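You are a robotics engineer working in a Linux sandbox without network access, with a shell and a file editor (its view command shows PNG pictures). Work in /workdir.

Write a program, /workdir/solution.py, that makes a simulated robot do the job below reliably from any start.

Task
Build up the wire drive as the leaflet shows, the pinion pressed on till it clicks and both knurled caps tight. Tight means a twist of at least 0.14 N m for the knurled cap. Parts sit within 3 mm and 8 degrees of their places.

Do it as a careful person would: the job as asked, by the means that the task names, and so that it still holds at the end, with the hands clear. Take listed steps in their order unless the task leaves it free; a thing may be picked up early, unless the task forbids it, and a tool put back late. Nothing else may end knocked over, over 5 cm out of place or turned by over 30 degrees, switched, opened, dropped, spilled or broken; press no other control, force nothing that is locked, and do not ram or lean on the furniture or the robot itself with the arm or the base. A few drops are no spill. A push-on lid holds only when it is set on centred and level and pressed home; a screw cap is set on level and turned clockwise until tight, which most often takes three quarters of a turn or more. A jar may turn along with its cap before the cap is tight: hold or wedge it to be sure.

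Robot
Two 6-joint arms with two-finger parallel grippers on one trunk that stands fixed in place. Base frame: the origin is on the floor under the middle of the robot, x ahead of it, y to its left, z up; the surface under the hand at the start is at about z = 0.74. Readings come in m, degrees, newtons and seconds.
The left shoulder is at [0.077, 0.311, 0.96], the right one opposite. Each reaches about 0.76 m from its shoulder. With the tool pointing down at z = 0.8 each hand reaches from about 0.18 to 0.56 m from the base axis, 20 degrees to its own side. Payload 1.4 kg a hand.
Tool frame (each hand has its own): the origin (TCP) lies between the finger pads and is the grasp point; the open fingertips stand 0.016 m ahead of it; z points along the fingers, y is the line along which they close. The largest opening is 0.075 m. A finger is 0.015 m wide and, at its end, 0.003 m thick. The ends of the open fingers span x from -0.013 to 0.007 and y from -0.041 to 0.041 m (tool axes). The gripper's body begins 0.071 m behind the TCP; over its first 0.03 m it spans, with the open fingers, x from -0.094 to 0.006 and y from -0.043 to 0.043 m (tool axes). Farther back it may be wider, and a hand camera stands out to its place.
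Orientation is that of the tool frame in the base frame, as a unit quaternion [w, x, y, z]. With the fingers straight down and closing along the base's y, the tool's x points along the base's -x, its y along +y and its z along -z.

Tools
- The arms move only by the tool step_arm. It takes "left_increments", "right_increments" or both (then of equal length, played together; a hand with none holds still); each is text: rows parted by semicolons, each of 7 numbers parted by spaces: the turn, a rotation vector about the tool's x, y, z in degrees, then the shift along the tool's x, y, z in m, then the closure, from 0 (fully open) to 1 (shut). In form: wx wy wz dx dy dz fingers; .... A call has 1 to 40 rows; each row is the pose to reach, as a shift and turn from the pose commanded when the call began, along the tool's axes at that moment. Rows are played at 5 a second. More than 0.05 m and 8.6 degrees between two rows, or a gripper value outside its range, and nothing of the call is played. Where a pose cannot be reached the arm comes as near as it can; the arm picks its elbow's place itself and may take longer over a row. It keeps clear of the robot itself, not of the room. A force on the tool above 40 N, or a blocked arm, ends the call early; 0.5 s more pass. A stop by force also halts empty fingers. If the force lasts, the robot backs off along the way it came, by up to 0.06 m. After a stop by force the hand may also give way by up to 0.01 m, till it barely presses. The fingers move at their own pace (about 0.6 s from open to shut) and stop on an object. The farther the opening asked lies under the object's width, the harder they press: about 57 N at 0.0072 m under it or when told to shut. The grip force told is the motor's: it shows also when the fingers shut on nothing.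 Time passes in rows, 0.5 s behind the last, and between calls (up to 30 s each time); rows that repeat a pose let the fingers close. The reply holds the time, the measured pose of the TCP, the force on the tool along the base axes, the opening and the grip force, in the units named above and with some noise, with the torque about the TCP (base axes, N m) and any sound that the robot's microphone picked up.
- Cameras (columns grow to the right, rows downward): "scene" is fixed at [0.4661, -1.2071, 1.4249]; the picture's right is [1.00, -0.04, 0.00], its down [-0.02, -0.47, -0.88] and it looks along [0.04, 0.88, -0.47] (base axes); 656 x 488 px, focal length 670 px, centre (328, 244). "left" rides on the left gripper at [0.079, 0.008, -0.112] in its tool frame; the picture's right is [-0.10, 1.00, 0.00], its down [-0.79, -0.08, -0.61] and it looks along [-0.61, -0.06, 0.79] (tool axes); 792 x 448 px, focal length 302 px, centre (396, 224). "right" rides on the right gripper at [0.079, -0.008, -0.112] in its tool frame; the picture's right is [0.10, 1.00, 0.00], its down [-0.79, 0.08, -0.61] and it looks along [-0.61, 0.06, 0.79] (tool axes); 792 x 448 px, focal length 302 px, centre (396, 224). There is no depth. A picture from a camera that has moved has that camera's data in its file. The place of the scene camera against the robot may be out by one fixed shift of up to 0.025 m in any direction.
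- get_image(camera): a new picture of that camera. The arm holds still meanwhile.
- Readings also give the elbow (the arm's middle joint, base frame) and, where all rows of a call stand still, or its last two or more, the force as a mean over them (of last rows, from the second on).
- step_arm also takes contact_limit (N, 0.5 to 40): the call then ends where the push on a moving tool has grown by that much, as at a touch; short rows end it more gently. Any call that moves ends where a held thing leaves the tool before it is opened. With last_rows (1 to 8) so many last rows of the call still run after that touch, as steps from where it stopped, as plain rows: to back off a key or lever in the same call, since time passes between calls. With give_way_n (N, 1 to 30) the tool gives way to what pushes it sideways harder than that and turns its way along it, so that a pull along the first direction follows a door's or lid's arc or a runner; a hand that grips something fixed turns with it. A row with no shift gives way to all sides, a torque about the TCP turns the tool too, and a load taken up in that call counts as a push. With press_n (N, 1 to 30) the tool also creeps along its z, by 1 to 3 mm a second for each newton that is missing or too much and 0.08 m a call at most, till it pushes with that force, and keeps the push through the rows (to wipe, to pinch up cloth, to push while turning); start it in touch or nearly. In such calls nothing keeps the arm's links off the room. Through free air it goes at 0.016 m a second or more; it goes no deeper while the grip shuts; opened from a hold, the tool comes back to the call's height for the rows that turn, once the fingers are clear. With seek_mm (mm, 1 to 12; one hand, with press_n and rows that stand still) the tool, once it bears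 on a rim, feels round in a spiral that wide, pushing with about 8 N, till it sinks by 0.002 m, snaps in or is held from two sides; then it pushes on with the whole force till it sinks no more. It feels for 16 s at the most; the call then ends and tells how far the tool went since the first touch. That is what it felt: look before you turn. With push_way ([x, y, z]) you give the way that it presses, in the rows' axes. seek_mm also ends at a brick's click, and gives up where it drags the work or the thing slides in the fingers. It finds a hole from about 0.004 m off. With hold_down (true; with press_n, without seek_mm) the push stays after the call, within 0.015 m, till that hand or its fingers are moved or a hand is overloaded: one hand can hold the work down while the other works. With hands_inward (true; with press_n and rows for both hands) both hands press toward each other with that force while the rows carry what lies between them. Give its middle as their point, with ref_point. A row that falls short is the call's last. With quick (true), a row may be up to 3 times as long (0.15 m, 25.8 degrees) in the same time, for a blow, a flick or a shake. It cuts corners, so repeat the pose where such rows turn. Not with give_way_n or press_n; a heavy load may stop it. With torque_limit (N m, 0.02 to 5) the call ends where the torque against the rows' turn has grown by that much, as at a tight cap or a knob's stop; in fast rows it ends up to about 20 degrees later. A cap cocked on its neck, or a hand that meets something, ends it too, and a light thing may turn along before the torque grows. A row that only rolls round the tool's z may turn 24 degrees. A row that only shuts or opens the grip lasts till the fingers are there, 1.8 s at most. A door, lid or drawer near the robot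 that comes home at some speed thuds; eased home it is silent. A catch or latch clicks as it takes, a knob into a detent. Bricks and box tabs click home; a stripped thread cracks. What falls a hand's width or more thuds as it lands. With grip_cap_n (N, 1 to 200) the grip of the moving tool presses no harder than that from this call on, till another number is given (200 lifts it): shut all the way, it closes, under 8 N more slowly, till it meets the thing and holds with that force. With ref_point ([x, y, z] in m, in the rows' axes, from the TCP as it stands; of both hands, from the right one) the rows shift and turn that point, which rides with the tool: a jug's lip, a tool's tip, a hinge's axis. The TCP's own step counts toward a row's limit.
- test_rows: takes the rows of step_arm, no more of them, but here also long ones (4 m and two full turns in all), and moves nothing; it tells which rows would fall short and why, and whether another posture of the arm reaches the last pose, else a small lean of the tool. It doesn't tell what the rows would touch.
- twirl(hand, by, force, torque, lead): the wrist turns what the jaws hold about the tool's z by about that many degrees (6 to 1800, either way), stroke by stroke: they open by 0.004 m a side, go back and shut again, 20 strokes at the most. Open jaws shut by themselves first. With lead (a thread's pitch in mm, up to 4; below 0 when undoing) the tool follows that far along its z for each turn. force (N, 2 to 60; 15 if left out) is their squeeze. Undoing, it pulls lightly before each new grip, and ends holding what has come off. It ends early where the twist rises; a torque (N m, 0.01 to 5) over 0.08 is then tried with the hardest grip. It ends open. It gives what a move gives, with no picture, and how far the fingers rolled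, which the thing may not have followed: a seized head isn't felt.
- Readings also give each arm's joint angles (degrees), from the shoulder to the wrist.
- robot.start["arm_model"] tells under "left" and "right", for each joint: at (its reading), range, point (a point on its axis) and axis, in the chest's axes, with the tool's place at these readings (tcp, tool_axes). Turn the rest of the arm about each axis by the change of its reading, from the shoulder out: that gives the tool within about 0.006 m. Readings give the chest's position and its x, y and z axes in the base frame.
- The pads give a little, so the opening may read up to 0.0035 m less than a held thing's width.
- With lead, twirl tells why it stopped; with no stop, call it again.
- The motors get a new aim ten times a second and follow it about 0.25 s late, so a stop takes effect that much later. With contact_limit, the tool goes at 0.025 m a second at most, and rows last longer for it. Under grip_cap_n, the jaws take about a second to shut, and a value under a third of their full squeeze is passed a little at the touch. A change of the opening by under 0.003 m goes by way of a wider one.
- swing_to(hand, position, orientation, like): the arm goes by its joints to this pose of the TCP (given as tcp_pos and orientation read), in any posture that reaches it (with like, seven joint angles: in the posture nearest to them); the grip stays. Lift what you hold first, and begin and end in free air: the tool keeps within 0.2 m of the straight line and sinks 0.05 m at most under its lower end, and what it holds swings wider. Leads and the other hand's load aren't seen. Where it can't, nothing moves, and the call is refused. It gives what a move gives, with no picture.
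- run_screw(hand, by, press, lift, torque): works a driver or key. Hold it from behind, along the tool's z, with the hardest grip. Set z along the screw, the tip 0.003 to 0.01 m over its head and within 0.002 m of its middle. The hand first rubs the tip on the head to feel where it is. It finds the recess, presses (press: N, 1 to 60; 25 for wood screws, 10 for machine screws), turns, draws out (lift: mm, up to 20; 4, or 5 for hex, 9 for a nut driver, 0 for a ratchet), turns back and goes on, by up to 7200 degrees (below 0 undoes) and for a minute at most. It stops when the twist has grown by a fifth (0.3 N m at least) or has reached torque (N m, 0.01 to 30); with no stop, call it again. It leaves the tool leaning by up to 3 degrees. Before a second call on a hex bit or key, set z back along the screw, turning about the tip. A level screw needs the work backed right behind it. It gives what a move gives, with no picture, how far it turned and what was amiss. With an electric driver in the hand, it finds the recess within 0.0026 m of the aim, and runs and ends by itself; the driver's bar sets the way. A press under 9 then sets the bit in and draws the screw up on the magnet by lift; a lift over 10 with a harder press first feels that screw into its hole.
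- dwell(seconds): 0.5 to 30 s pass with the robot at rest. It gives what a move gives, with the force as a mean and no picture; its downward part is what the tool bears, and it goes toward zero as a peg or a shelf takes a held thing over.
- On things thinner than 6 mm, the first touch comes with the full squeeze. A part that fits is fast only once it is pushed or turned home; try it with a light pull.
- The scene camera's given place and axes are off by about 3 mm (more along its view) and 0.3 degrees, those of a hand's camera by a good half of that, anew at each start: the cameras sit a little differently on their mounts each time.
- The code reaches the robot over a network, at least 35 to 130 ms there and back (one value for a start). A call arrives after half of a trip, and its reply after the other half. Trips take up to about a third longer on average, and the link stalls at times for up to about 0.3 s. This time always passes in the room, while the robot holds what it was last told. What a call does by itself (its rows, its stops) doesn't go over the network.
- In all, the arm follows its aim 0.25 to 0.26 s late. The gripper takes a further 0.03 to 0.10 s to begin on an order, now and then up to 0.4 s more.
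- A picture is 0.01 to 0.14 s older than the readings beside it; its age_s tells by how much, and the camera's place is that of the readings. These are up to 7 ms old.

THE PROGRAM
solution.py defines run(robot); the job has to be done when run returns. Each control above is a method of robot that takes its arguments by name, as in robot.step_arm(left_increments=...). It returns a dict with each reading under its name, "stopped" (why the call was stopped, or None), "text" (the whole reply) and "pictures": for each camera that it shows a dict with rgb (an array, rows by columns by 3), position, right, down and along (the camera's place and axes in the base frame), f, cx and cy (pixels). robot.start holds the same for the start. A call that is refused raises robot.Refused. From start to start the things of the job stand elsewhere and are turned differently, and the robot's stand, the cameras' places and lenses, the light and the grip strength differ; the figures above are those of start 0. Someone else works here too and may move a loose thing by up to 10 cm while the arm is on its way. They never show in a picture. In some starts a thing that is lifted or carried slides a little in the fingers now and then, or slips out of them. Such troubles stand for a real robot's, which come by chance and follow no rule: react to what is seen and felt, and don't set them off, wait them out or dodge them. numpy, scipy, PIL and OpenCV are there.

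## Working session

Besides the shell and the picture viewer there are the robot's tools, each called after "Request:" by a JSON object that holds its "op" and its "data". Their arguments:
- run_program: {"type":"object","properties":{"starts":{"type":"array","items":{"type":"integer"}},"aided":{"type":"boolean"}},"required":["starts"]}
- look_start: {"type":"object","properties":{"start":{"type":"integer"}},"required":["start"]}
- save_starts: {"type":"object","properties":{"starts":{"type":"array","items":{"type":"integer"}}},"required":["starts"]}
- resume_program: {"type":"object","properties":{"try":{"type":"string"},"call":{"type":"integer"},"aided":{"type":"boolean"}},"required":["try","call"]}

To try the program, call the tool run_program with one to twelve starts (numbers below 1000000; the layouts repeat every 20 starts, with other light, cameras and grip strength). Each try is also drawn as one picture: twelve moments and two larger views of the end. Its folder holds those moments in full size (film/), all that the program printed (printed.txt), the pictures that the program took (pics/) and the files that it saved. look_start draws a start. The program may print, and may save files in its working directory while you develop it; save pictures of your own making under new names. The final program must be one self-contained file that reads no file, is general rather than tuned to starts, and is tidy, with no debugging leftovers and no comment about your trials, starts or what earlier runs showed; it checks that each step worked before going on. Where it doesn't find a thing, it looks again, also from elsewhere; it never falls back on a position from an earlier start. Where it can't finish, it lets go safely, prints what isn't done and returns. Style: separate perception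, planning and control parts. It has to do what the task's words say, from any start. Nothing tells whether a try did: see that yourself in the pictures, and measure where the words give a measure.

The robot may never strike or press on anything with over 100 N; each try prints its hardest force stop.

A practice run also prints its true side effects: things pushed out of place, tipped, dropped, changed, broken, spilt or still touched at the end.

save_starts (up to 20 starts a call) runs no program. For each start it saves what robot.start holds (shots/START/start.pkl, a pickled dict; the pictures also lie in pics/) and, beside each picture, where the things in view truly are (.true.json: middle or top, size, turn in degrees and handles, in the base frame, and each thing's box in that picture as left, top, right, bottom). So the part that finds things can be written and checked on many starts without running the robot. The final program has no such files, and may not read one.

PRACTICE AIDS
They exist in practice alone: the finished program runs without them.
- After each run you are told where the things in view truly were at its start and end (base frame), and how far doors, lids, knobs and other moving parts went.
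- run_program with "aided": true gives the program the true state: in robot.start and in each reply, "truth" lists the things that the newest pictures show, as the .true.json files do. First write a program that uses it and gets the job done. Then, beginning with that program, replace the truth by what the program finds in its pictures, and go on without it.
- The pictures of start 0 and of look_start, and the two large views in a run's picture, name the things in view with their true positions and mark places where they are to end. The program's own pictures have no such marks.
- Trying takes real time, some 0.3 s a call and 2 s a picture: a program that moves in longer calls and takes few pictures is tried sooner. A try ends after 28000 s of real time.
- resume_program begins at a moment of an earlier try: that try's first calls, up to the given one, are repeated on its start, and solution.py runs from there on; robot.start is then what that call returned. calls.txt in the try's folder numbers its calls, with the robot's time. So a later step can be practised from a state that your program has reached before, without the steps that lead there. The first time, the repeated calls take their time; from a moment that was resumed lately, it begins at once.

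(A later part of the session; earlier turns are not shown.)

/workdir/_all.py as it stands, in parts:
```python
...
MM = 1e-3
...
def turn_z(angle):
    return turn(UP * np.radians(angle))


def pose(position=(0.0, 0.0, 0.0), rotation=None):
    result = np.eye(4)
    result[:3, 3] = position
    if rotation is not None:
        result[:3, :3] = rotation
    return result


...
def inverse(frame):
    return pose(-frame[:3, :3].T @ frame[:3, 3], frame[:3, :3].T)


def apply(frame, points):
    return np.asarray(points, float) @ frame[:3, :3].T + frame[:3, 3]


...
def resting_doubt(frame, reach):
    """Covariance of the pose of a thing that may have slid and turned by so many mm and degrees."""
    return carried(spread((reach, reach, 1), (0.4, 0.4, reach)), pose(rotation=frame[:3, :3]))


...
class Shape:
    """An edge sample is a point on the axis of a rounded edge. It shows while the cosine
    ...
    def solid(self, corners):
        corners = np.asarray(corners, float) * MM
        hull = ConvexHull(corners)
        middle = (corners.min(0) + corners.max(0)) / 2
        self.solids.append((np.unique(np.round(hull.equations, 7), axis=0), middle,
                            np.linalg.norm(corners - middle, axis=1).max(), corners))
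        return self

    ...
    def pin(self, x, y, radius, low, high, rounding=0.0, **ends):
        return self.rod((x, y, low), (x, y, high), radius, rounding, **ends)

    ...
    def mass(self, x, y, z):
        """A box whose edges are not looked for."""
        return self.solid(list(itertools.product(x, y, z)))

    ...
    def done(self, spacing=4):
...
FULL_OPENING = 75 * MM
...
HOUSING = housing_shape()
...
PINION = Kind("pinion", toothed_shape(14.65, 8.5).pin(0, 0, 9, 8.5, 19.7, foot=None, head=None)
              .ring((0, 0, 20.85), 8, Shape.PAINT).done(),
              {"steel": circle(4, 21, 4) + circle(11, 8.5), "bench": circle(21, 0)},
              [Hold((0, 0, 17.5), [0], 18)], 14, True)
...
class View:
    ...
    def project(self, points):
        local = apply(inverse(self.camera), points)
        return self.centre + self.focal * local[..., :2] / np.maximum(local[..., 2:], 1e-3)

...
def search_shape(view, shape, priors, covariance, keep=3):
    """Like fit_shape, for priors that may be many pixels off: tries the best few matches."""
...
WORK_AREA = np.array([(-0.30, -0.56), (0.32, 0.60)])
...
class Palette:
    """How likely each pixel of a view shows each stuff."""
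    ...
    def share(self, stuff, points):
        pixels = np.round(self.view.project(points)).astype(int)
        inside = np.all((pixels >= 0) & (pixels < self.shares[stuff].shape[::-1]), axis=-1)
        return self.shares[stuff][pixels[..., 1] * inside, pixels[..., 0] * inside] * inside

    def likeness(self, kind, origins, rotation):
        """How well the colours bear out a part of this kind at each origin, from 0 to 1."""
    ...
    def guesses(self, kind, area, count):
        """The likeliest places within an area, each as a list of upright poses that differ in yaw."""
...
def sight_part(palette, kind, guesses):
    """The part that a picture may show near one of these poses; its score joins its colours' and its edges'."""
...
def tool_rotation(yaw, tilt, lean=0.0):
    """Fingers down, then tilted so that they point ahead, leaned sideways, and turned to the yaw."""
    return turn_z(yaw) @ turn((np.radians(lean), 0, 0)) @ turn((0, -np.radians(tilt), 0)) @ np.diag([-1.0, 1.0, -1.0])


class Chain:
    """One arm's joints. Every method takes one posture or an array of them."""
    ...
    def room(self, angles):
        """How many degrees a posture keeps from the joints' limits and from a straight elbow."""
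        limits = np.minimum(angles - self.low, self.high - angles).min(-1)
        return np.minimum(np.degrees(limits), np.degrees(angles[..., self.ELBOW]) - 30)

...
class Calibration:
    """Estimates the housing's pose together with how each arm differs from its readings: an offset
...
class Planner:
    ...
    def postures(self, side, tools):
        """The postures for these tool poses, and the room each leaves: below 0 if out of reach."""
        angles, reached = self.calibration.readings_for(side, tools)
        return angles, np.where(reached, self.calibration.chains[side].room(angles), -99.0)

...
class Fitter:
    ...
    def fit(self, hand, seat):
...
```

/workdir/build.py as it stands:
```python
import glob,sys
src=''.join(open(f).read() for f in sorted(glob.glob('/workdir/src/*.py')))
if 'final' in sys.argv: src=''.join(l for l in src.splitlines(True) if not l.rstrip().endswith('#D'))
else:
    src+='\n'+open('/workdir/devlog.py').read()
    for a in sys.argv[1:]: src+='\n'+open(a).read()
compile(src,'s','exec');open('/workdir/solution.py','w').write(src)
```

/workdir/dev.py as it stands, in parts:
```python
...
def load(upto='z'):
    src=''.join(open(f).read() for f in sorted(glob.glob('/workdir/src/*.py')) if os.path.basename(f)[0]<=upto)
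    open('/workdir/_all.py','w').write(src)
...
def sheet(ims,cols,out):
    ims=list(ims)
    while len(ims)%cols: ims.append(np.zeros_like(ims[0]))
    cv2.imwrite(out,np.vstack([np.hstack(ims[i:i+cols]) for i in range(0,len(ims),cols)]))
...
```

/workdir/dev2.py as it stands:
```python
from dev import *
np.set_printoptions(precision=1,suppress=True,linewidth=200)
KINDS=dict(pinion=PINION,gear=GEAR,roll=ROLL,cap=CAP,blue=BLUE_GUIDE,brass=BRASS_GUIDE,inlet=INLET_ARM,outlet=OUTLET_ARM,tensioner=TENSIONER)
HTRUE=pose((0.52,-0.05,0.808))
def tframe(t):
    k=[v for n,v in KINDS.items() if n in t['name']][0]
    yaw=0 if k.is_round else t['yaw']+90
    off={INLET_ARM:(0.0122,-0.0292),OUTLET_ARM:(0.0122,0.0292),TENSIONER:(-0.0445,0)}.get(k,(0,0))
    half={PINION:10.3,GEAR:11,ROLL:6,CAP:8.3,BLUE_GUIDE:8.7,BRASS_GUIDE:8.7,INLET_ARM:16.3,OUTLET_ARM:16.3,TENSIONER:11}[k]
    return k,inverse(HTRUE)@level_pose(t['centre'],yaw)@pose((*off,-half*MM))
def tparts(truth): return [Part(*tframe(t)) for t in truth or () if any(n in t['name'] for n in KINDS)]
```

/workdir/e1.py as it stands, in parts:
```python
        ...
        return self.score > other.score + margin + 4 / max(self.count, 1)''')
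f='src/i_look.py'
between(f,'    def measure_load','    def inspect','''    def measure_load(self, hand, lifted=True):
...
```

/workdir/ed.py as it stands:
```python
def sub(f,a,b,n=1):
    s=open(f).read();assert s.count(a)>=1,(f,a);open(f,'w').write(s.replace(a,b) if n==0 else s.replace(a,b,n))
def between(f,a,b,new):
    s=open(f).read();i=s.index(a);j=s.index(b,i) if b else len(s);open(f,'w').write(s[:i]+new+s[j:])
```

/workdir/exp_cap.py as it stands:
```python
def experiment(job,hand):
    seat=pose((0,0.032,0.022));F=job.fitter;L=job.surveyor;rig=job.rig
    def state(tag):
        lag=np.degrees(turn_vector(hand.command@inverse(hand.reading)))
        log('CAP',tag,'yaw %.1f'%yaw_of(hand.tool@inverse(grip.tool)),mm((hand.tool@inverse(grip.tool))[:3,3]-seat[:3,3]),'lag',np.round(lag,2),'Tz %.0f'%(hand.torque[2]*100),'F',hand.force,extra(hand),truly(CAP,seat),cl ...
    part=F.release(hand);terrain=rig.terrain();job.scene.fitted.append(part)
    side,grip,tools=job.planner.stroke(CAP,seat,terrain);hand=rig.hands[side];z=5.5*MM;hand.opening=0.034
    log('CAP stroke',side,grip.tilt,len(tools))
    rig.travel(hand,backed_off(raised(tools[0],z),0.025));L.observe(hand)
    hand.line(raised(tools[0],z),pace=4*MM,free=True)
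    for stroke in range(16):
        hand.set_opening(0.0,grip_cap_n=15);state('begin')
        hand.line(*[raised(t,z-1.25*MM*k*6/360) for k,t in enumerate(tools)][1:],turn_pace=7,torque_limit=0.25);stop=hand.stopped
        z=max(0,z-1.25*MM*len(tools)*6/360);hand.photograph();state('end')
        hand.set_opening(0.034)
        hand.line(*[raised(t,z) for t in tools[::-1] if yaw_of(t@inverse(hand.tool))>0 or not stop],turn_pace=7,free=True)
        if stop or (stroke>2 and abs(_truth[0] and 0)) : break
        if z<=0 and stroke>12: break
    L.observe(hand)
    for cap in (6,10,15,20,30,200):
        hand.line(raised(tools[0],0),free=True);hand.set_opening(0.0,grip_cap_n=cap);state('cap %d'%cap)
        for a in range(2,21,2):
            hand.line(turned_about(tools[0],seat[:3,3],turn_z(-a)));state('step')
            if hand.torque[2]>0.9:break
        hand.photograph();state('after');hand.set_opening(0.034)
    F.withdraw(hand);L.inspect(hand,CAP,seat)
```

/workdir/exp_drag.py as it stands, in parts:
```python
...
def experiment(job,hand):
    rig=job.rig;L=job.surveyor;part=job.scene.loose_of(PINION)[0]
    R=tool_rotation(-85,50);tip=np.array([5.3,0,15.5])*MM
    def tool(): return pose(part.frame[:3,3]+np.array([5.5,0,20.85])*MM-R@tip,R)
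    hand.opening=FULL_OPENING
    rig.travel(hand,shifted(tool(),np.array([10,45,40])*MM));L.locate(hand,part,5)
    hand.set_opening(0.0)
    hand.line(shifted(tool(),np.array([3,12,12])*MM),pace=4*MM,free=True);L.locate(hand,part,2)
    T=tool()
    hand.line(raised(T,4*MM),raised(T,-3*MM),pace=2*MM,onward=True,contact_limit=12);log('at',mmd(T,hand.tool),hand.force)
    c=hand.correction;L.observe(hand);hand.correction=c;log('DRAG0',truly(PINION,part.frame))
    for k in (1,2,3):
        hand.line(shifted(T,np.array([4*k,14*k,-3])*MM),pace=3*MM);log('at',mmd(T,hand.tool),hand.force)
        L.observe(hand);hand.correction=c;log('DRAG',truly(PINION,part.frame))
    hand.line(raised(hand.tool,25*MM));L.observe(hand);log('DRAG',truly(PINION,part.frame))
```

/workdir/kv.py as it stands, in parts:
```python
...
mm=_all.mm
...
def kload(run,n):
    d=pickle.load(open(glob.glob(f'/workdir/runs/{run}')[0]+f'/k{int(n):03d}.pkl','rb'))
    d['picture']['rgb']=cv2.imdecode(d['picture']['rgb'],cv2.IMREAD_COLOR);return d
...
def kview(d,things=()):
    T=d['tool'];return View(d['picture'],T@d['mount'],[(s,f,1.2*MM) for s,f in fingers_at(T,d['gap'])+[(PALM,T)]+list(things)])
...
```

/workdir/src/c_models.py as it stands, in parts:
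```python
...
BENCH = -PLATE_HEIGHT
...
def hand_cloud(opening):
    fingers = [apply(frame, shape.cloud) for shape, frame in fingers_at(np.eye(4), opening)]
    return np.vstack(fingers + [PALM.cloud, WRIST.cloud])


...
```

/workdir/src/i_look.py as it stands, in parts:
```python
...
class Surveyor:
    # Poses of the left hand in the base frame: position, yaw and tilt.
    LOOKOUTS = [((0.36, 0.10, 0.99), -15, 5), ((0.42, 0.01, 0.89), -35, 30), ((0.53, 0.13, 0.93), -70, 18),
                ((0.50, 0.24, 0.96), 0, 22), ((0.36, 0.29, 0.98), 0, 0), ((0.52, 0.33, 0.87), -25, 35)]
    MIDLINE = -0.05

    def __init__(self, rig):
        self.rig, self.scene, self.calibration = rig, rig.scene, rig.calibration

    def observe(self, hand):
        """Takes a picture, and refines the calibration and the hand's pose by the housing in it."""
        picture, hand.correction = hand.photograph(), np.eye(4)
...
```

```bash
cd /workdir && export OMP_NUM_THREADS=1 OPENBLAS_NUM_THREADS=1; grep have runs/021_start*/log.txt | cut -c1-150; python kv.py 021_start5 3 6 021_start19 3 6 -f
```

```text
runs/021_start19/log.txt:have knurled cap 0.88 [ 26.5 439.9 -68. ] TRUE [ 0.5 -1.9 -0.3] yaw 17 tilt 0
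runs/021_start19/log.txt:have knurled cap 0.82 [-72.3 246.8 -68. ] TRUE [ 0.3  1.2 -0.3] yaw 10 tilt 0
runs/021_start19/log.txt:have drive gear 0.70 [-61.6 179.4 -68. ] TRUE [ 0.6  0.6 -0. ] yaw 21 tilt 0
runs/021_start19/log.txt:have feed roll 0.62 [-60.1  69.9 -68. ] TRUE [ 1.1  0.1 -0. ] yaw -29 tilt 0
runs/021_start19/log.txt:have drive gear 0.65 [-155.9  234.5  -68. ] TRUE [ 1.9 -0.5 -0. ] yaw -31 tilt 0
runs/021_start19/log.txt:have feed roll 0.65 [ 93.5 240.6 -68. ] TRUE [ 1.5  1.4 -0. ] yaw 2 tilt 0
runs/021_start19/log.txt:have brass wire guide 0.42 [ -28.9 -191.   -50.5] TRUE [-1.1  6.  -0.2] yaw 0 tilt 0
runs/021_start19/log.txt:have tensioner 0.40 [-103.3 -247.7  -68. ] TRUE [ 1.6  1.2 -0. ] yaw -89 tilt 0
runs/021_start19/log.txt:have blue wire guide 0.30 [ -32.7 -247.2  -50.5] TRUE [ 2.7  2.2 -0.2] yaw 0 tilt 0
runs/021_start5/log.txt:have knurled cap 0.87 [ 14.7 252.  -68. ] TRUE [ 0.3 -1.  -0.3] yaw 25 tilt 0
runs/021_start5/log.txt:have drive gear 0.68 [-14.5 339.4 -68. ] TRUE [ 1.5 -0.4 -0. ] yaw -16 tilt 0
runs/021_start5/log.txt:have drive gear 0.70 [-141.1  218.2  -68. ] TRUE [ 1.1 -0.2 -0. ] yaw -14 tilt 0
runs/021_start5/log.txt:have feed roll 0.68 [-64.9  52.5 -68. ] TRUE [ 1.9  0.5 -0. ] yaw 31 tilt 0
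runs/021_start5/log.txt:have feed roll 0.57 [119.4 279.4 -68. ] TRUE [ 2.6 -1.4 -0. ] yaw 36 tilt 0
runs/021_start5/log.txt:have brass wire guide 0.46 [ -32.7 -185.2  -50.5] TRUE [ 2.7  0.2 -0.2] yaw 0 tilt 0
runs/021_start5/log.txt:have blue wire guide 0.31 [ -29.8 -248.4  -50.5] TRUE [-0.2  3.4 -0.2] yaw 0 tilt 0
runs/021_start5/log.txt:have pinion 0.28 [ -74.9 -299.3  -68. ] TRUE [165.9 375.3  -0.3] yaw -26 tilt 0
runs/021_start5/log.txt:have knurled cap 0.88 [184.2 349.2 -68. ] TRUE [ 2.8 -1.2 -0.3] yaw -31 tilt 0
```

View /workdir/v/a.png

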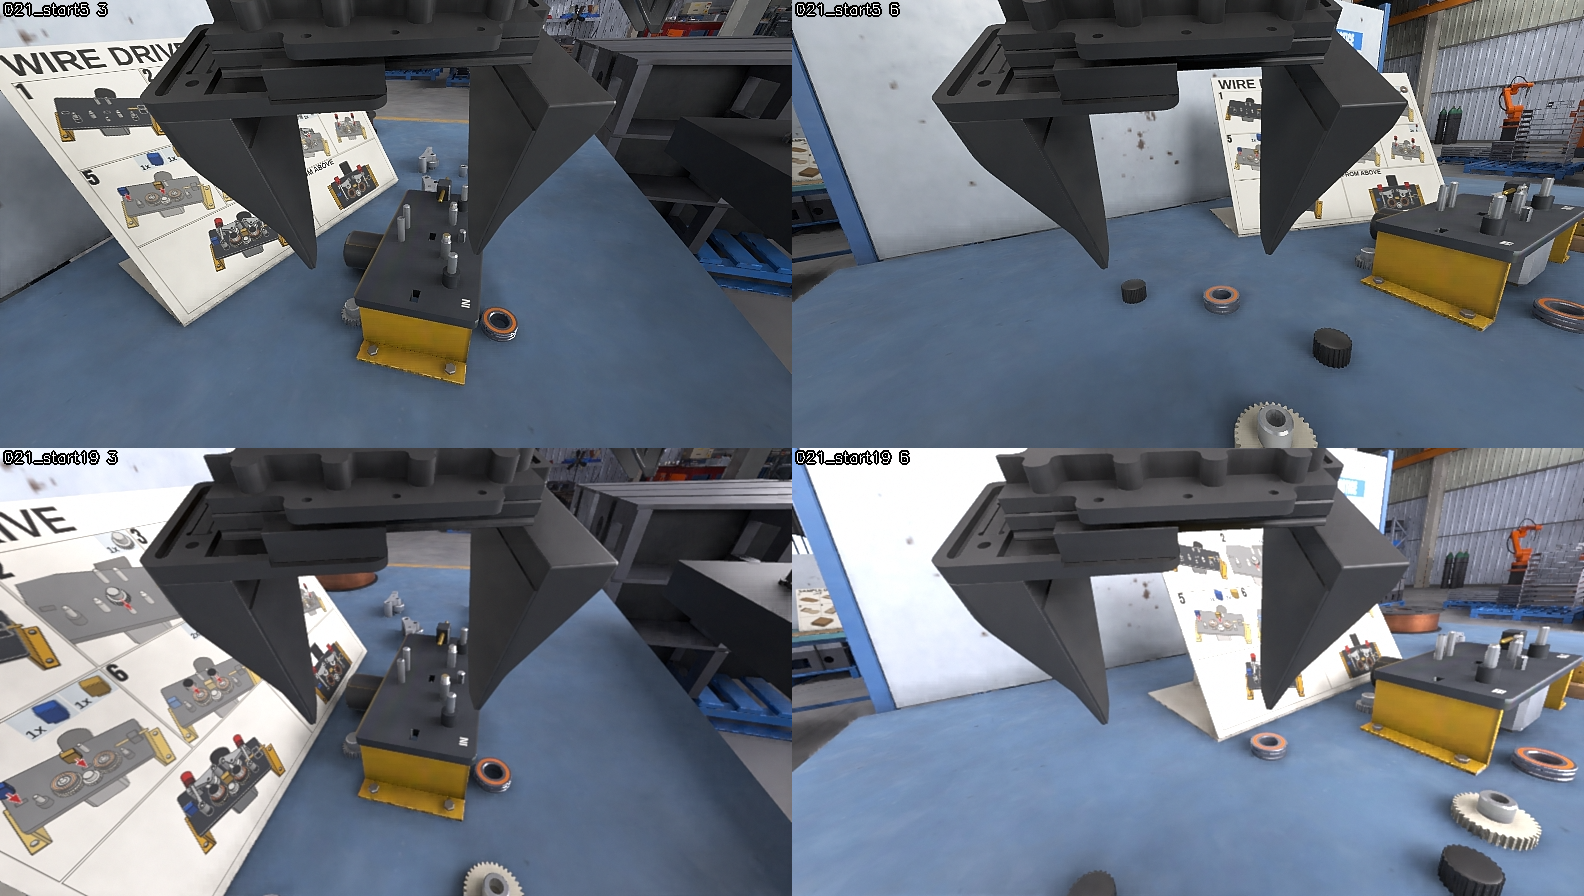

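```bash
cd /workdir && export OMP_NUM_THREADS=1 OPENBLAS_NUM_THREADS=1; cat > t18.py <<'E'
from kv import *
L=pickle.load(open('layouts.pkl','rb'));start=pickle.load(open('runs/007_start0/start.pkl','rb'))
C=Calibration({s:Chain(start,s) for s in('left','right')});C.housing=HTRUE;P=Planner(C)
for n in L:
    print(n,[(t['name'],np.round(t['centre'],3).tolist(),t['yaw'],np.round(t['size'],3).tolist()) for t in L[n] if not any(k in t['name'] for k in KINDS) and 'eaf' in t['name']],end=' ')
print()
for side in('left','right'):
  for pos in((0.57,0.2,0.85),(0.57,0.14,0.85),(0.58,0.14,0.84),(0.56,0.14,0.86),(0.59,0.16,0.84)):
    o=[]
    for yaw,tilt in((-70,35),(-80,35),(-90,35),(-70,45),(-80,45),(-90,45)):
        x,y,z=pos
        if side=='right':y,yaw=-0.05-y,-yaw
        T=inverse(HTRUE)@pose((x,y,z),tool_rotation(yaw,tilt));r=P.postures(side,[T])[1][0]
        o.append('%d/%d r%.0f cam %s'%(yaw,tilt,r,np.round(apply(T,(0.079,0,-0.112))*1e3).astype(int)) if r>0 else '-')
    print(side,pos,' | '.join(o))
E
python t18.py; cat lay.py
```

```text
0 [] 1 [] 2 [] 3 [] 4 [] 5 [] 6 [] 7 [] 8 [] 9 [] 10 [] 11 [] 12 [] 13 [] 14 [] 15 [] 16 [] 17 [] 18 [] 19 [] 
left (0.57, 0.2, 0.85) -70/35 r34 cam [  6 371  88] | -80/35 r24 cam [ 28 377  88] | -90/35 r9 cam [ 50 379  88] | -70/45 r43 cam [  4 377  65] | -80/45 r30 cam [ 27 383  65] | -90/45 r11 cam [ 50 385  65]
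left (0.57, 0.14, 0.85) -70/35 r32 cam [  6 311  88] | -80/35 r22 cam [ 28 317  88] | -90/35 r7 cam [ 50 319  88] | -70/45 r43 cam [  4 317  65] | -80/45 r32 cam [ 27 323  65] | -90/45 r14 cam [ 50 325  65]
left (0.58, 0.14, 0.84) -70/35 r28 cam [ 16 311  78] | -80/35 r17 cam [ 38 317  78] | - | -70/45 r40 cam [ 14 317  55] | -80/45 r27 cam [ 37 323  55] | -90/45 r7 cam [ 60 325  55]
left (0.56, 0.14, 0.86) -70/35 r35 cam [ -4 311  98] | -80/35 r26 cam [ 18 317  98] | -90/35 r14 cam [ 40 319  98] | -70/45 r47 cam [ -6 317  75] | -80/45 r36 cam [ 17 323  75] | -90/45 r20 cam [ 40 325  75]
left (0.59, 0.16, 0.84) -70/35 r23 cam [ 26 331  78] | -80/35 r10 cam [ 48 337  78] | - | -70/45 r35 cam [ 24 337  55] | -80/45 r21 cam [ 47 343  55] | -
right (0.57, 0.2, 0.85) 70/35 r32 cam [   6 -321   88] | 80/35 r21 cam [  28 -327   88] | 90/35 r5 cam [  50 -329   88] | 70/45 r40 cam [   4 -327   65] | 80/45 r25 cam [  27 -333   65] | 90/45 r2 cam [  50 -335   65]
right (0.57, 0.14, 0.85) 70/35 r34 cam [   6 -261   88] | 80/35 r24 cam [  28 -267   88] | 90/35 r9 cam [  50 -269   88] | 70/45 r43 cam [   4 -267   65] | 80/45 r31 cam [  27 -273   65] | 90/45 r12 cam [  50 -275   65]
right (0.58, 0.14, 0.84) 70/35 r30 cam [  16 -261   78] | 80/35 r19 cam [  38 -267   78] | 90/35 r0 cam [  60 -269   78] | 70/45 r40 cam [  14 -267   55] | 80/45 r26 cam [  37 -273   55] | 90/45 r4 cam [  60 -275   55]
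right (0.56, 0.14, 0.86) 70/35 r37 cam [  -4 -261   98] | 80/35 r28 cam [  18 -267   98] | 90/35 r15 cam [  40 -269   98] | 70/45 r46 cam [  -6 -267   75] | 80/45 r35 cam [  17 -273   75] | 90/45 r18 cam [  40 -275   75]
right (0.59, 0.16, 0.84) 70/35 r24 cam [  26 -281   78] | 80/35 r10 cam [  48 -287   78] | - | 70/45 r34 cam [  24 -287   55] | 80/45 r18 cam [  47 -293   55] | -
from dev2 import *
L=pickle.load(open('layouts.pkl','rb'))
ims=[]
for n in range(20):
    im=np.full((250,420,3),255,np.uint8)
    def px(p): return np.c_[(0.5-p[:,1])*400,(0.32-p[:,0])*400].astype(np.int32)
    for sh,fr in [(HOUSING,np.eye(4))]+[(p.kind.shape,p.frame) for p in tparts(L[n])]:
        for s in sh.solids: cv2.fillConvexPoly(im,cv2.convexHull(px(apply(fr,s[3]))),(90,90,90) if sh is HOUSING else (0,0,200) if sh is TENSIONER.shape else (200,0,0) if sh in(INLET_ARM.shape,OUTLET_ARM.shape) else (0,150,0) if sh is PINION.shape else (0,0,0) if sh is CAP.shape else (0,160,220))
    cv2.rectangle(im,(0,0),(419,249),(0,0,0));ims.append(label(im,str(n)))
sheet(ims,4,'v/a.png')
print([t['name'] for t in L[0]])
for n in range(20): print(n,[(t['name'][:6],t['centre'][:2],t['yaw']) for t in L[n] if 'arm' in t['name'] or 'leaf' in t['name'] or 'pinion' in t['name']])
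```

```bash
cd /workdir && python - <<'E'
from ed import *
sub('src/i_look.py','((0.52, 0.33, 0.87), -25, 35)]','((0.52, 0.33, 0.87), -25, 35),\n                ((0.575, 0.14, 0.85), -80, 40)]')
E
python build.py exp_drag.py
```

```text
(no output)
```

Request:
{"op": "run_program", "data": {"starts": [5,19], "aided": true}}

```text
start 5: the program ran to its end; ended at 29 s after 14 calls; force stops 0; side effects: none; picture: runs/022_start5/film.png
truly, at the start (base frame, m): brass wire guide middle [0.49, -0.235, 0.766], turned -90.0 degrees; blue wire guide middle [0.49, -0.295, 0.766], turned -90.0 degrees; drive gear middle [0.38, 0.168, 0.751], turned -104.0 degrees; feed roll middle [0.457, 0.003, 0.746], turned -59.0 degrees; inlet pressure arm middle [0.571, -0.249, 0.756], turned -83.0 degrees; tensioner middle [0.439, -0.38, 0.751], turned 175.0 degrees; drive gear middle [0.507, 0.289, 0.751], turned -106.0 degrees; feed roll middle [0.642, 0.228, 0.746], turned -54.0 degrees; outlet pressure arm middle [0.602, -0.399, 0.756], turned -86.0 degrees; tensioner middle [0.512, -0.408, 0.751], turned 161.0 degrees; motor pinion middle [0.611, 0.026, 0.75], turned -116.0 degrees; knurled cap middle [0.535, 0.201, 0.748], turned -65.0 degrees; knurled cap middle [0.707, 0.298, 0.748], turned -121.0 degrees
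truly, at the end (base frame, m): brass wire guide middle [0.49, -0.235, 0.766], turned -90.0 degrees; blue wire guide middle [0.49, -0.295, 0.766], turned -90.0 degrees; drive gear middle [0.38, 0.168, 0.751], turned -104.0 degrees; feed roll middle [0.457, 0.003, 0.746], turned -59.0 degrees; inlet pressure arm middle [0.571, -0.249, 0.756], turned -83.0 degrees; tensioner middle [0.439, -0.38, 0.751], turned 175.0 degrees; drive gear middle [0.507, 0.289, 0.751], turned -106.0 degrees; feed roll middle [0.642, 0.228, 0.746], turned -54.0 degrees; outlet pressure arm middle [0.602, -0.399, 0.756], turned -86.0 degrees; tensioner middle [0.512, -0.408, 0.751], turned 161.0 degrees; motor pinion middle [0.611, 0.026, 0.75], turned -116.0 degrees; knurled cap middle [0.535, 0.201, 0.748], turned -65.0 degrees; knurled cap middle [0.707, 0.298, 0.748], turned -121.0 degrees; leaflet middle [0.81, -0.143, 0.873], turned -109.0 degrees
lution.py", line 1892, in _run
    experiment(job,hand)
    ~~~~~~~~~~^^^^^^^^^^
  File "solution.py", line 1898, in experiment
    rig.travel(hand,shifted(tool(),np.array([10,45,40])*MM));L.locate(hand,part,5)
    ~~~~~~~~~~^^^^^^^^^^^^^^^^^^^^^^^^^^^^^^^^^^^^^^^^^^^^^^
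  File "solution.py", line 1438, in travel
    raise Trouble("there is no free path")
<run_path>.Trouble: there is no free path

start 19: the program ran to its end; ended at 27 s after 14 calls; force stops 0; side effects: none; picture: runs/022_start19/film.png
truly, at the start (base frame, m): brass wire guide middle [0.49, -0.235, 0.766], turned -90.0 degrees; blue wire guide middle [0.49, -0.295, 0.766], turned -90.0 degrees; drive gear middle [0.459, 0.13, 0.751], turned -69.0 degrees; feed roll middle [0.461, 0.02, 0.746], turned -119.0 degrees; inlet pressure arm middle [0.61, -0.256, 0.756], turned -77.0 degrees; tensioner middle [0.419, -0.341, 0.751], turned -179.0 degrees; drive gear middle [0.366, 0.184, 0.751], turned -121.0 degrees; feed roll middle [0.615, 0.192, 0.746], turned -88.0 degrees; outlet pressure arm middle [0.679, -0.388, 0.756], turned -82.0 degrees; tensioner middle [0.498, -0.385, 0.751], turned 179.0 degrees; motor pinion middle [0.615, 0.018, 0.75], turned -85.0 degrees; knurled cap middle [0.448, 0.198, 0.748], turned -80.0 degrees; knurled cap middle [0.547, 0.388, 0.748], turned -73.0 degrees
truly, at the end (base frame, m): brass wire guide middle [0.49, -0.235, 0.766], turned -90.0 degrees; blue wire guide middle [0.49, -0.295, 0.766], turned -90.0 degrees; drive gear middle [0.459, 0.13, 0.751], turned -69.0 degrees; feed roll middle [0.461, 0.02, 0.746], turned -119.0 degrees; inlet pressure arm middle [0.61, -0.256, 0.756], turned -77.0 degrees; tensioner middle [0.419, -0.341, 0.751], turned -179.0 degrees; drive gear middle [0.366, 0.184, 0.751], turned -121.0 degrees; feed roll middle [0.615, 0.192, 0.746], turned -88.0 degrees; outlet pressure arm middle [0.679, -0.388, 0.756], turned -82.0 degrees; tensioner middle [0.498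, -0.385, 0.751], turned 179.0 degrees; motor pinion middle [0.615, 0.018, 0.75], turned -85.0 degrees; knurled cap middle [0.448, 0.198, 0.748], turned -80.0 degrees; knurled cap middle [0.547, 0.388, 0.748], turned -73.0 degrees; leaflet middle [0.764, 0.02, 0.873], turned -87.0 degrees
tion.py", line 1871, in run
    try: return _run(Spy(robot))
                ~~~~^^^^^^^^^^^^
  File "solution.py", line 1892, in _run
    experiment(job,hand)
    ~~~~~~~~~~^^^^^^^^^^
  File "solution.py", line 1894, in experiment
    rig=job.rig;L=job.surveyor;part=job.scene.loose_of(PINION)[0]
                                    ~~~~~~~~~~~~~~~~~~~~~~~~~~^^^
IndexError: list index out of range
```

```bash
cd /workdir && export OMP_NUM_THREADS=1 OPENBLAS_NUM_THREADS=1; grep -h -E "pinion|housing" runs/022_start*/log.txt | cut -c1-150; cat > t19.py <<'E'
from kv import *
L=pickle.load(open('layouts.pkl','rb'));ims=[]
for run,n in (('022_start5',5),('022_start19',19)):
  for k in (3,7):
    d=kload(run,k);v=kview(d,[(HOUSING,np.eye(4))]);p=[q for q in tparts(L[n]) if q.kind is PINION][0];pal=Palette(v)
    g=pal.guesses(PINION,WORK_AREA,4);s=sight_part(pal,PINION,[p.frame]);fit=search_shape(v,PINION.shape,[p.frame],resting_doubt(p.frame,3))
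    print(run,k,'like %.2f'%pal.likeness(PINION,p.frame[None,:3,3],np.eye(3))[0],'score %.2f fit %.2f %d'%(s.score,fit.score,fit.count),{st:np.round(pal.share(st,apply(p.frame,sp)),1).tolist() for st,sp in PINION.spots.items()},[mm(x[0][:2,3]) for x in g])
    c=v.project(p.frame[:3,3]).astype(int);im=cv2.resize(v.rgb[c[1]-40:c[1]+40,c[0]-50:c[0]+50,::-1],None,fx=4,fy=4,interpolation=cv2.INTER_CUBIC)[::-1,::-1];ims.append(im.copy())
sheet(ims,4,'v/a.png')
E
python t19.py
```

```text
  housing 0.70 209 [-4.8 -5.6 -8.8|2.0 -0.3 -1.9]
  housing 0.81 435 [3.4 0.3 0.8|0.4 0.2 0.1]
  housing 0.80 288 [-0.1 1.0 1.8|-0.1 -0.1 -0.1]
  housing 0.81 364 [0.8 4.2 -1.9|0.5 0.0 0.4]
  housing 0.74 348 [-1.4 -1.3 -1.4|-0.1 0.4 -0.0]
  housing 0.80 348 [-0.1 -0.2 -0.6|0.0 0.2 0.1]
  housing 0.85 173 [-1.0 -0.5 1.0|-0.2 0.4 -0.3]
  housing 0.77 195 [-6.9 -22.7 4.6|-2.5 0.8 -0.8]
  housing 0.87 439 [1.8 0.1 1.7|0.2 -0.4 0.2]
  housing 0.85 308 [1.8 4.1 -1.3|0.3 -0.5 -0.1]
  housing 0.85 390 [-0.7 5.4 -3.0|0.6 0.0 0.4]
  housing 0.79 352 [-1.5 -0.2 -2.9|0.2 0.4 -0.1]
  housing 0.81 348 [-0.2 0.2 -2.4|0.4 0.2 0.0]
  housing 0.90 180 [-1.2 0.1 0.7|0.1 0.4 -0.4]
  new pinion 0.22 [ 87.5  81.5 -68. ] 0 []
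have pinion 0.43 [ 89.4  77.6 -68. ] TRUE [ 1.6 -1.6 -0.3] yaw -26 tilt 0
022_start5 3 like 0.28 score 0.15 fit 0.64 23 {'steel': [0.6000000238418579, 0.0, 0.800000011920929, 0.800000011920929, 0.6000000238418579, 0.10000000149011612, 0.0, 0.0, 0.0, 0.699999988079071, 0.30000001192092896, 0.699999988079071], 'bench': [1.0, 0.0, 0.0, 0.0, 0.0, 0.0, 1.0, 1.0]} [array([97.5, 78.5]), array([-67.5,  78.5]), array([ 162.5, -106.5]), array([ 150. , -141.5])]
022_start5 7 like 0.56 score 0.43 fit 0.77 49 {'steel': [0.699999988079071, 0.6000000238418579, 0.800000011920929, 0.800000011920929, 0.800000011920929, 0.30000001192092896, 0.10000000149011612, 0.4000000059604645, 0.8999999761581421, 0.800000011920929, 0.6000000238418579, 0.699999988079071], 'bench': [1.0, 1.0, 0.0, 0.8999999761581421, 0.0, 0.0, 1.0, 1.0]} [array([92.5, 76. ]), array([90., 96.]), array([-65. ,  83.5])]
022_start19 3 like 0.20 score 0.13 fit 0.69 22 {'steel': [0.5, 0.0, 0.10000000149011612, 0.5, 0.20000000298023224, 0.10000000149011612, 0.0, 0.0, 0.0, 0.5, 0.6000000238418579, 0.5], 'bench': [1.0, 0.0, 0.0, 0.0, 0.0, 0.0, 0.8999999761581421, 0.8999999761581421]} [array([-300. ,   33.5]), array([-300.,   11.]), array([-300. ,  -11.5]), array([-65. , 168.5])]
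022_start19 7 like 0.23 score 0.19 fit 0.80 48 {'steel': [0.10000000149011612, 0.10000000149011612, 0.20000000298023224, 0.20000000298023224, 0.10000000149011612, 0.10000000149011612, 0.0, 0.0, 0.30000001192092896, 0.30000001192092896, 0.10000000149011612, 0.10000000149011612], 'bench': [1.0, 1.0, 0.0, 0.8999999761581421, 0.0, 0.0, 1.0, 1.0]} [array([-72.5, 183.5]), array([-55., 171.]), array([-60. , 108.5])]
```

View /workdir/v/a.png

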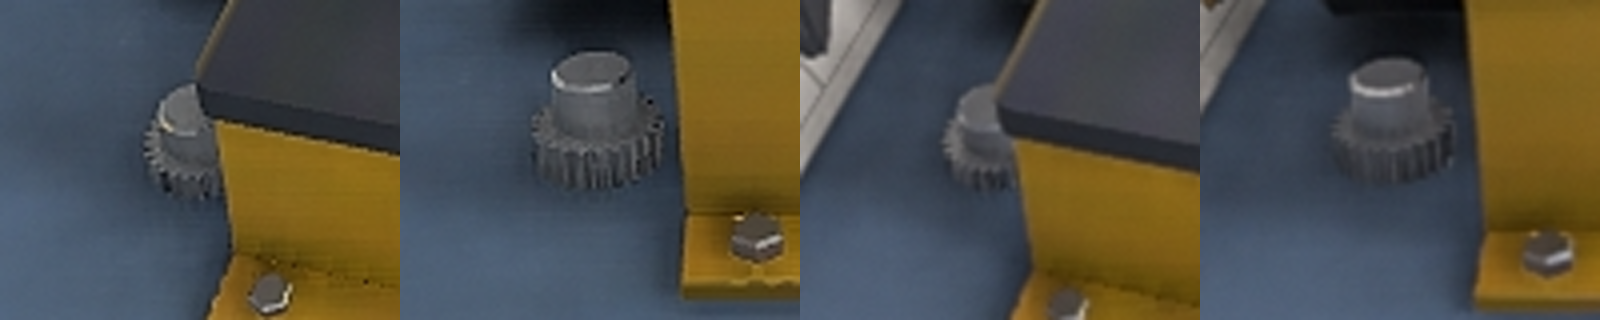

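```bash
cd /workdir && cat ts.py; ls -d runs/*/ | tr '\n' ' '; ls runs/012_start1 | head -30 | tr '\n' ' '
```

```text
"""offline survey test on kept pictures: ts.py run..."""
from kv import *
import _all
def rigfor(run):
    class Rb: pass
    r=Rb();r.start=pickle.load(open(glob.glob('runs/'+run)[0]+'/start.pkl','rb'));return Job(r)
if __name__=='__main__':
  V='-v' in sys.argv
  for dd in sorted(sum([glob.glob('runs/'+a) for a in sys.argv[1:] if a[0]!='-'],[])):
    run=dd[5:];job=rigfor(run);D=[kload(run,i) for i in range(1,13)];t=time.time()
    if V:_all.log=print
    seen={}
    for i,d in enumerate(D):
        job.rig.calibration.__dict__.update(D[5 if i<6 else 11]['cal']);h=job.rig.hands[d['side']];h.gap=d['gap'];h.mount=d['mount']
        if V: print('pic',i+1)
        job.surveyor.take_stock(h,d['picture'],job.rig.calibration.tools(h.side,d['angles']))
        seen.update({(x['name'],tuple(x['centre'])):x for x in d['truth']})
    _all.log=lambda *a:None
    T=tparts(seen.values());o=[];L=list(job.scene.loose)
    for p in T:
        m=[q for q in L if q.is_like(p)]
        if m: L.remove(m[0]);e=distance_between(p.kind.spun_like(m[0].frame,p.frame),p.frame);o.append('%s %.2f'%(p.kind.name[:3],m[0].score)+(' !%.0f/%.0f'%(e[0]*1e3,e[1]) if e[0]>0.007 or e[1]>4 else ''))
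        else: o.append('MISSED %s %s'%(p.kind.name,mm(p.frame[:2,3])))
    print(run,'%.0fs'%(time.time()-t),len(T),', '.join(o),['FALSE %s %.2f %s'%(q.kind.name,q.score,mm(q.frame[:2,3])) for q in L],flush=True)
runs/002_start1/ runs/003_start0/ runs/004_start0/ runs/005_start0/ runs/005_start10/ runs/005_start6/ runs/006_start0/ runs/007_start0/ runs/008_start0/ runs/009_start10/ runs/009_start13/ runs/009_start15/ runs/009_start18/ runs/009_start19/ runs/009_start2/ runs/009_start4/ runs/009_start5/ runs/009_start6/ runs/009_start7/ runs/009_start9/ runs/010_start0/ runs/010_start6/ runs/011_start0/ runs/011_start6/ runs/012_start1/ runs/012_start11/ runs/012_start3/ runs/012_start9/ runs/013_start1/ runs/013_start14/ runs/014_start0/ runs/014_start6/ runs/015_start0/ runs/015_start9/ runs/016_start0/ runs/017_start0/ runs/018_start0/ runs/018_start3/ runs/018_start8/ runs/019_start5/ runs/020_start17/ runs/020_start2/ runs/021_start19/ runs/021_start5/ runs/022_start19/ runs/022_start5/ calls.txt film film.png k001.pkl k002.pkl k003.pkl k004.pkl k005.pkl k006.pkl k007.pkl k008.pkl k009.pkl k010.pkl k011.pkl k012.pkl k013.pkl k014.pkl k015.pkl k016.pkl k017.pkl k018.pkl k019.pkl k020.pkl k021.pkl k022.pkl k023.pkl k024.pkl k025.pkl k026.pkl k027.pkl 
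```

```bash
cd /workdir && export OMP_NUM_THREADS=1 OPENBLAS_NUM_THREADS=1; python - <<'E'
from ed import *
between('src/c_models.py','WRIST = ','HOLDER = ','''CAMERA = [(x, y, z) for x, z in ((96, -98), (61, -124), (76, -144), (111, -117)) for y in (-26, 26)]
WRIST = Shape().pin(-44, 0, 36, -205, -100, head=None, foot=None, sides=False).solid(CAMERA).mass(
    (-10, 80), (-18, 18), (-140, -118)).done(8)
''')
E
cat > t20.py <<'E'
from kv import *
L=pickle.load(open('layouts.pkl','rb'));start=pickle.load(open('runs/007_start0/start.pkl','rb'))
C=Calibration({s:Chain(start,s) for s in('left','right')});C.housing=HTRUE;P=Planner(C)
def gaps(pts):
    def box(lo,hi): 
        d=np.maximum(np.array(lo)*MM-pts,pts-np.array(hi)*MM);return (np.linalg.norm(np.maximum(d,0),axis=1)+np.minimum(d.max(1),0)).min()
    return min(box((-38,-108,-200),(72.7,107.7,0)),box((-38,-128,-200),(72.7,128,-60)))*1e3,(pts[:,2].min()-BENCH)*1e3
cl=hand_cloud(0.0);tip=np.array([5.3,0,15.5])*MM
for n in (5,19):
  p=[q for q in tparts(L[n]) if q.kind is PINION][0]
  for off in ((0,0,20.85),(5,0,20.85),(12,0,8.5)):
    print(n,off,'tilt 45 50 55 60')
    for y in (-90,-85,-80,-75,-70,-65):
        o=[]
        for t in (45,50,55,60):
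            R=tool_rotation(y,t);T=pose(p.frame[:3,3]+np.array(off)*MM-R@tip,R);r=P.postures('left',[T])[1][0]
            o.append('r%3.0f g%3.0f b%3.0f'%(r,*gaps(apply(T,cl))) if r>-9 else ' '*14)
        print('  ',y,' | '.join(o))
E
python t20.py
```

```text
5 (0, 0, 20.85) tilt 45 50 55 60
   -90                |                |                |               
   -85                |                | r  3 g  1 b 10 | r 12 g  2 b -5
   -80 r -5 g -3 b 21 | r  9 g -2 b 21 | r 18 g -1 b 10 | r 25 g -0 b -5
   -75 r 10 g -4 b 21 | r 20 g -4 b 21 | r 27 g -3 b 10 | r 33 g -3 b -5
   -70 r 18 g -6 b 21 | r 27 g -6 b 21 | r 34 g -5 b 10 | r 40 g -5 b -5
   -65 r 25 g -8 b 21 | r 33 g -7 b 21 | r 40 g -7 b 10 | r 45 g -7 b -5
5 (5, 0, 20.85) tilt 45 50 55 60
   -90                |                |                |               
   -85                |                | r -5 g  4 b 10 | r  7 g  5 b -5
   -80                | r  4 g  0 b 21 | r 14 g  1 b 10 | r 21 g  2 b -5
   -75 r  5 g -2 b 21 | r 16 g -2 b 21 | r 24 g -0 b 10 | r 31 g  0 b -5
   -70 r 15 g -4 b 21 | r 24 g -4 b 21 | r 32 g -3 b 10 | r 38 g -2 b -5
   -65 r 22 g -6 b 21 | r 30 g -6 b 21 | r 38 g -5 b 10 | r 43 g -4 b -5
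5 (12, 0, 8.5) tilt 45 50 55 60
   -90                |                |                |               
   -85                |                |                | r -3 g  8 b-17
   -80                | r -7 g  3 b  8 | r  8 g  3 b -2 | r 16 g  5 b-17
   -75 r -5 g -1 b  8 | r 11 g  0 b  8 | r 20 g  1 b -2 | r 26 g  1 b-17
   -70 r  9 g -3 b  8 | r 20 g -2 b  8 | r 28 g -2 b -2 | r 34 g -1 b-17
   -65 r 17 g -6 b  8 | r 27 g -5 b  8 | r 34 g -4 b -2 | r 40 g -4 b-17
19 (0, 0, 20.85) tilt 45 50 55 60
   -90                |                |                |               
   -85                |                | r -5 g -1 b 10 | r  7 g  1 b -5
   -80                | r  3 g -3 b 21 | r 14 g -2 b 10 | r 21 g -2 b -5
   -75 r  3 g -6 b 21 | r 16 g -6 b 21 | r 24 g -5 b 10 | r 30 g -5 b -5
   -70 r 14 g -7 b 21 | r 24 g -7 b 21 | r 31 g -7 b 10 | r 37 g -7 b -5
   -65 r 21 g -9 b 21 | r 30 g-10 b 21 | r 37 g-10 b 10 | r 43 g -9 b -5
19 (5, 0, 20.85) tilt 45 50 55 60
   -90                |                |                |               
   -85                |                |                | r  1 g  5 b -5
   -80                | r -5 g -1 b 21 | r  9 g  0 b 10 | r 18 g  1 b -5
   -75 r -4 g -3 b 21 | r 11 g -3 b 21 | r 21 g -3 b 10 | r 28 g -2 b -5
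   -70 r  9 g -6 b 21 | r 20 g -5 b 21 | r 29 g -5 b 10 | r 35 g -5 b -5
   -65 r 17 g -7 b 21 | r 27 g -8 b 21 | r 35 g -8 b 10 | r 41 g -7 b -5
19 (12, 0, 8.5) tilt 45 50 55 60
   -90                |                |                |               
   -85                |                |                |               
   -80                |                | r  1 g  2 b -2 | r 12 g  3 b-17
   -75                | r  5 g -2 b  8 | r 15 g -2 b -2 | r 23 g -1 b-17
   -70 r  2 g -7 b  8 | r 16 g -5 b  8 | r 24 g -4 b -2 | r 31 g -4 b-17
   -65 r 12 g -7 b  8 | r 23 g -9 b  8 | r 31 g -7 b -2 | r 37 g -7 b-17
```

```bash
cd /workdir && export OMP_NUM_THREADS=1 OPENBLAS_NUM_THREADS=1; cat > t20.py <<'E'
from kv import *
L=pickle.load(open('layouts.pkl','rb'));start=pickle.load(open('runs/007_start0/start.pkl','rb'))
C=Calibration({s:Chain(start,s) for s in('left','right')});C.housing=HTRUE;P=Planner(C)
def gaps(pts):
    def box(lo,hi): 
        d=np.maximum(np.array(lo)*MM-pts,pts-np.array(hi)*MM);return (np.linalg.norm(np.maximum(d,0),axis=1)+np.minimum(d.max(1),0)).min()
    return min(box((-38,-108,-200),(72.7,107.7,0)),box((-38,-128,-200),(72.7,128,-60)),box((-18,60,0),(-2,76,36)))*1e3,(pts[:,2].min()-BENCH)*1e3
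cl=hand_cloud(0.0);tips=cl[cl[:,2]>15*MM]
for n in (5,19):
  p=[q for q in tparts(L[n]) if q.kind is PINION][0]
  for off in ((0,0,20.85),(4,0,20.85)):
    opts=[(y,t,r) for y in range(-90,-40,5) for t in range(35,71,5) for r in (0,30,45,60,75,90,105,120)]
    R=[tool_rotation(y,t)@turn_z(-r) for y,t,r in opts]
    T=np.array([pose(p.frame[:3,3]+np.array(off)*MM-(tips@r.T)[np.argmin((tips@r.T)[:,2])],r) for r in R]);a,room=P.postures('left',T)
    res=sorted([(*gaps(apply(T[i],cl)),room[i],opts[i],np.degrees(a[i,3:]).round()) for i in np.flatnonzero(room>7)],key=lambda x:-min(x[0],x[1]))
    print(n,off)
    for r in res[:6]: print('   g %.0f b %.0f r %.0f %s %s'%r)
E
python t20.py
```

```text
5 (0, 0, 20.85)
   g 8 b 6 r 12 (-75, 65, 90) [11. 35. 48.]
   g 5 b 6 r 26 (-70, 65, 90) [-2. 39. 55.]
   g 5 b 14 r 21 (-70, 60, 90) [ 9. 42. 51.]
   g 5 b 21 r 15 (-70, 55, 90) [18. 46. 48.]
   g 5 b 21 r 7 (-70, 50, 90) [29. 50. 45.]
   g 4 b 7 r 14 (-75, 65, 75) [11. 35. 34.]
5 (4, 0, 20.85)
   g 8 b 14 r 18 (-70, 60, 90) [10. 42. 51.]
   g 8 b 21 r 12 (-70, 55, 90) [20. 46. 48.]
   g 7 b 7 r 10 (-75, 65, 75) [13. 35. 34.]
   g 12 b 6 r 8 (-75, 65, 90) [13. 35. 48.]
   g 8 b 6 r 23 (-70, 65, 90) [-0. 39. 55.]
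   g 4 b 21 r 12 (-70, 55, 75) [21. 46. 33.]
19 (0, 0, 20.85)
   g 10 b 6 r 8 (-75, 65, 90) [13. 36. 49.]
   g 6 b 6 r 22 (-70, 65, 90) [-0. 39. 55.]
   g 6 b 14 r 18 (-70, 60, 90) [10. 43. 52.]
   g 6 b 21 r 11 (-70, 55, 90) [20. 46. 49.]
   g 4 b 7 r 9 (-75, 65, 75) [12. 36. 35.]
   g 2 b 21 r 10 (-70, 55, 75) [21. 47. 34.]
19 (4, 0, 20.85)
   g 9 b 14 r 15 (-70, 60, 90) [12. 43. 51.]
   g 9 b 21 r 7 (-70, 55, 90) [22. 46. 48.]
   g 9 b 6 r 20 (-70, 65, 90) [ 1. 39. 55.]
   g 5 b 15 r 15 (-70, 60, 75) [12. 43. 37.]
   g 4 b 21 r 11 (-65, 50, 75) [23. 54. 37.]
   g 3 b 7 r 20 (-70, 65, 75) [ 1. 40. 41.]
```

```bash
cd /workdir && python - <<'E'
from ed import *
sub('exp_drag.py',"R=tool_rotation(-85,50);tip=np.array([5.3,0,15.5])*MM","R=tool_rotation(-70,60)@turn_z(-90);tip=np.array([0,3*np.sign(-R[2,1]),15.5])*MM")
sub('exp_drag.py',"np.array([5.5,0,20.85])","np.array([4,-2,20.85])")
sub('exp_drag.py',"hand.opening=FULL_OPENING","hand.opening=0.03")
sub('exp_drag.py',"np.array([10,45,40])","np.array([0,40,35])")
sub('exp_drag.py',"np.array([3,12,12])","np.array([0,12,12])")
sub('exp_drag.py',"np.array([4*k,14*k,-3])","np.array([2*k,18*k,-3])")
E
python build.py exp_drag.py
```

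```text
(no output)
```

Request:
{"op": "run_program", "data": {"starts": [5], "aided": true}}

```text
start 5: the program ran to its end; ended at 53 s after 16 calls; force stops 0; side effects: none; picture: runs/023_start5/film.png
truly, at the start (base frame, m): brass wire guide middle [0.49, -0.235, 0.766], turned -90.0 degrees; blue wire guide middle [0.49, -0.295, 0.766], turned -90.0 degrees; drive gear middle [0.38, 0.168, 0.751], turned -104.0 degrees; feed roll middle [0.457, 0.003, 0.746], turned -59.0 degrees; inlet pressure arm middle [0.571, -0.249, 0.756], turned -83.0 degrees; tensioner middle [0.439, -0.38, 0.751], turned 175.0 degrees; drive gear middle [0.507, 0.289, 0.751], turned -106.0 degrees; feed roll middle [0.642, 0.228, 0.746], turned -54.0 degrees; outlet pressure arm middle [0.602, -0.399, 0.756], turned -86.0 degrees; tensioner middle [0.512, -0.408, 0.751], turned 161.0 degrees; motor pinion middle [0.611, 0.026, 0.75], turned -116.0 degrees; knurled cap middle [0.535, 0.201, 0.748], turned -65.0 degrees; knurled cap middle [0.707, 0.298, 0.748], turned -121.0 degrees
truly, at the end (base frame, m): brass wire guide middle [0.49, -0.235, 0.766], turned -90.0 degrees; blue wire guide middle [0.49, -0.295, 0.766], turned -90.0 degrees; drive gear middle [0.38, 0.168, 0.751], turned -104.0 degrees; feed roll middle [0.457, 0.003, 0.746], turned -59.0 degrees; inlet pressure arm middle [0.571, -0.249, 0.756], turned -83.0 degrees; tensioner middle [0.439, -0.38, 0.751], turned 175.0 degrees; drive gear middle [0.507, 0.289, 0.751], turned -106.0 degrees; feed roll middle [0.642, 0.228, 0.746], turned -54.0 degrees; outlet pressure arm middle [0.602, -0.399, 0.756], turned -86.0 degrees; tensioner middle [0.512, -0.408, 0.751], turned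 161.0 degrees; motor pinion middle [0.611, 0.026, 0.75], turned -116.0 degrees; knurled cap middle [0.535, 0.201, 0.748], turned -65.0 degrees; knurled cap middle [0.707, 0.298, 0.748], turned -121.0 degrees; leaflet middle [0.81, -0.143, 0.873], turned -109.0 degrees
job,hand)
    ~~~~~~~~~~^^^^^^^^^^
  File "solution.py", line 1899, in experiment
    rig.travel(hand,shifted(tool(),np.array([0,40,35])*MM));L.locate(hand,part,5)
                                                            ~~~~~~~~^^^^^^^^^^^^^
  File "solution.py", line 1532, in locate
    raise Trouble("the part is no longer where it was")
<run_path>.Trouble: the part is no longer where it was
```

```bash
cd /workdir && export OMP_NUM_THREADS=1 OPENBLAS_NUM_THREADS=1; tail -22 runs/023_start5/log.txt | head -8 | cut -c1-200; python kv.py 023_start5 8 -f -o
```

```text
have blue wire guide 0.34 [ -28.8 -249.9  -50.5] TRUE [-1.2  4.9 -0.2] yaw 0 tilt 0
have knurled cap 0.90 [185.1 348.5 -68. ] TRUE [ 1.9 -0.5 -0.3] yaw -31 tilt 0
have pinion 0.38 [ 89.6  76.6 -68. ] TRUE [ 1.4 -0.6 -0.3] yaw -26 tilt 0
    l rows 18  miss [-1.5 -0.7 -0.5] F [-2.3  0.8  1.3] T [-1. -4.  0.] gap 30.5 
  housing 0.78 189 [2.8 2.4 -0.3|0.0 -0.1 0.2]
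  pic 8 call 16 t=52 cpu=27
  locate 0.00 0 [0.0 0.0 0.0|0.0 0.0 0.0] TRUE [ 1.4 -0.6 -0.3] yaw -26 tilt 0
Traceback (most recent call last):
```

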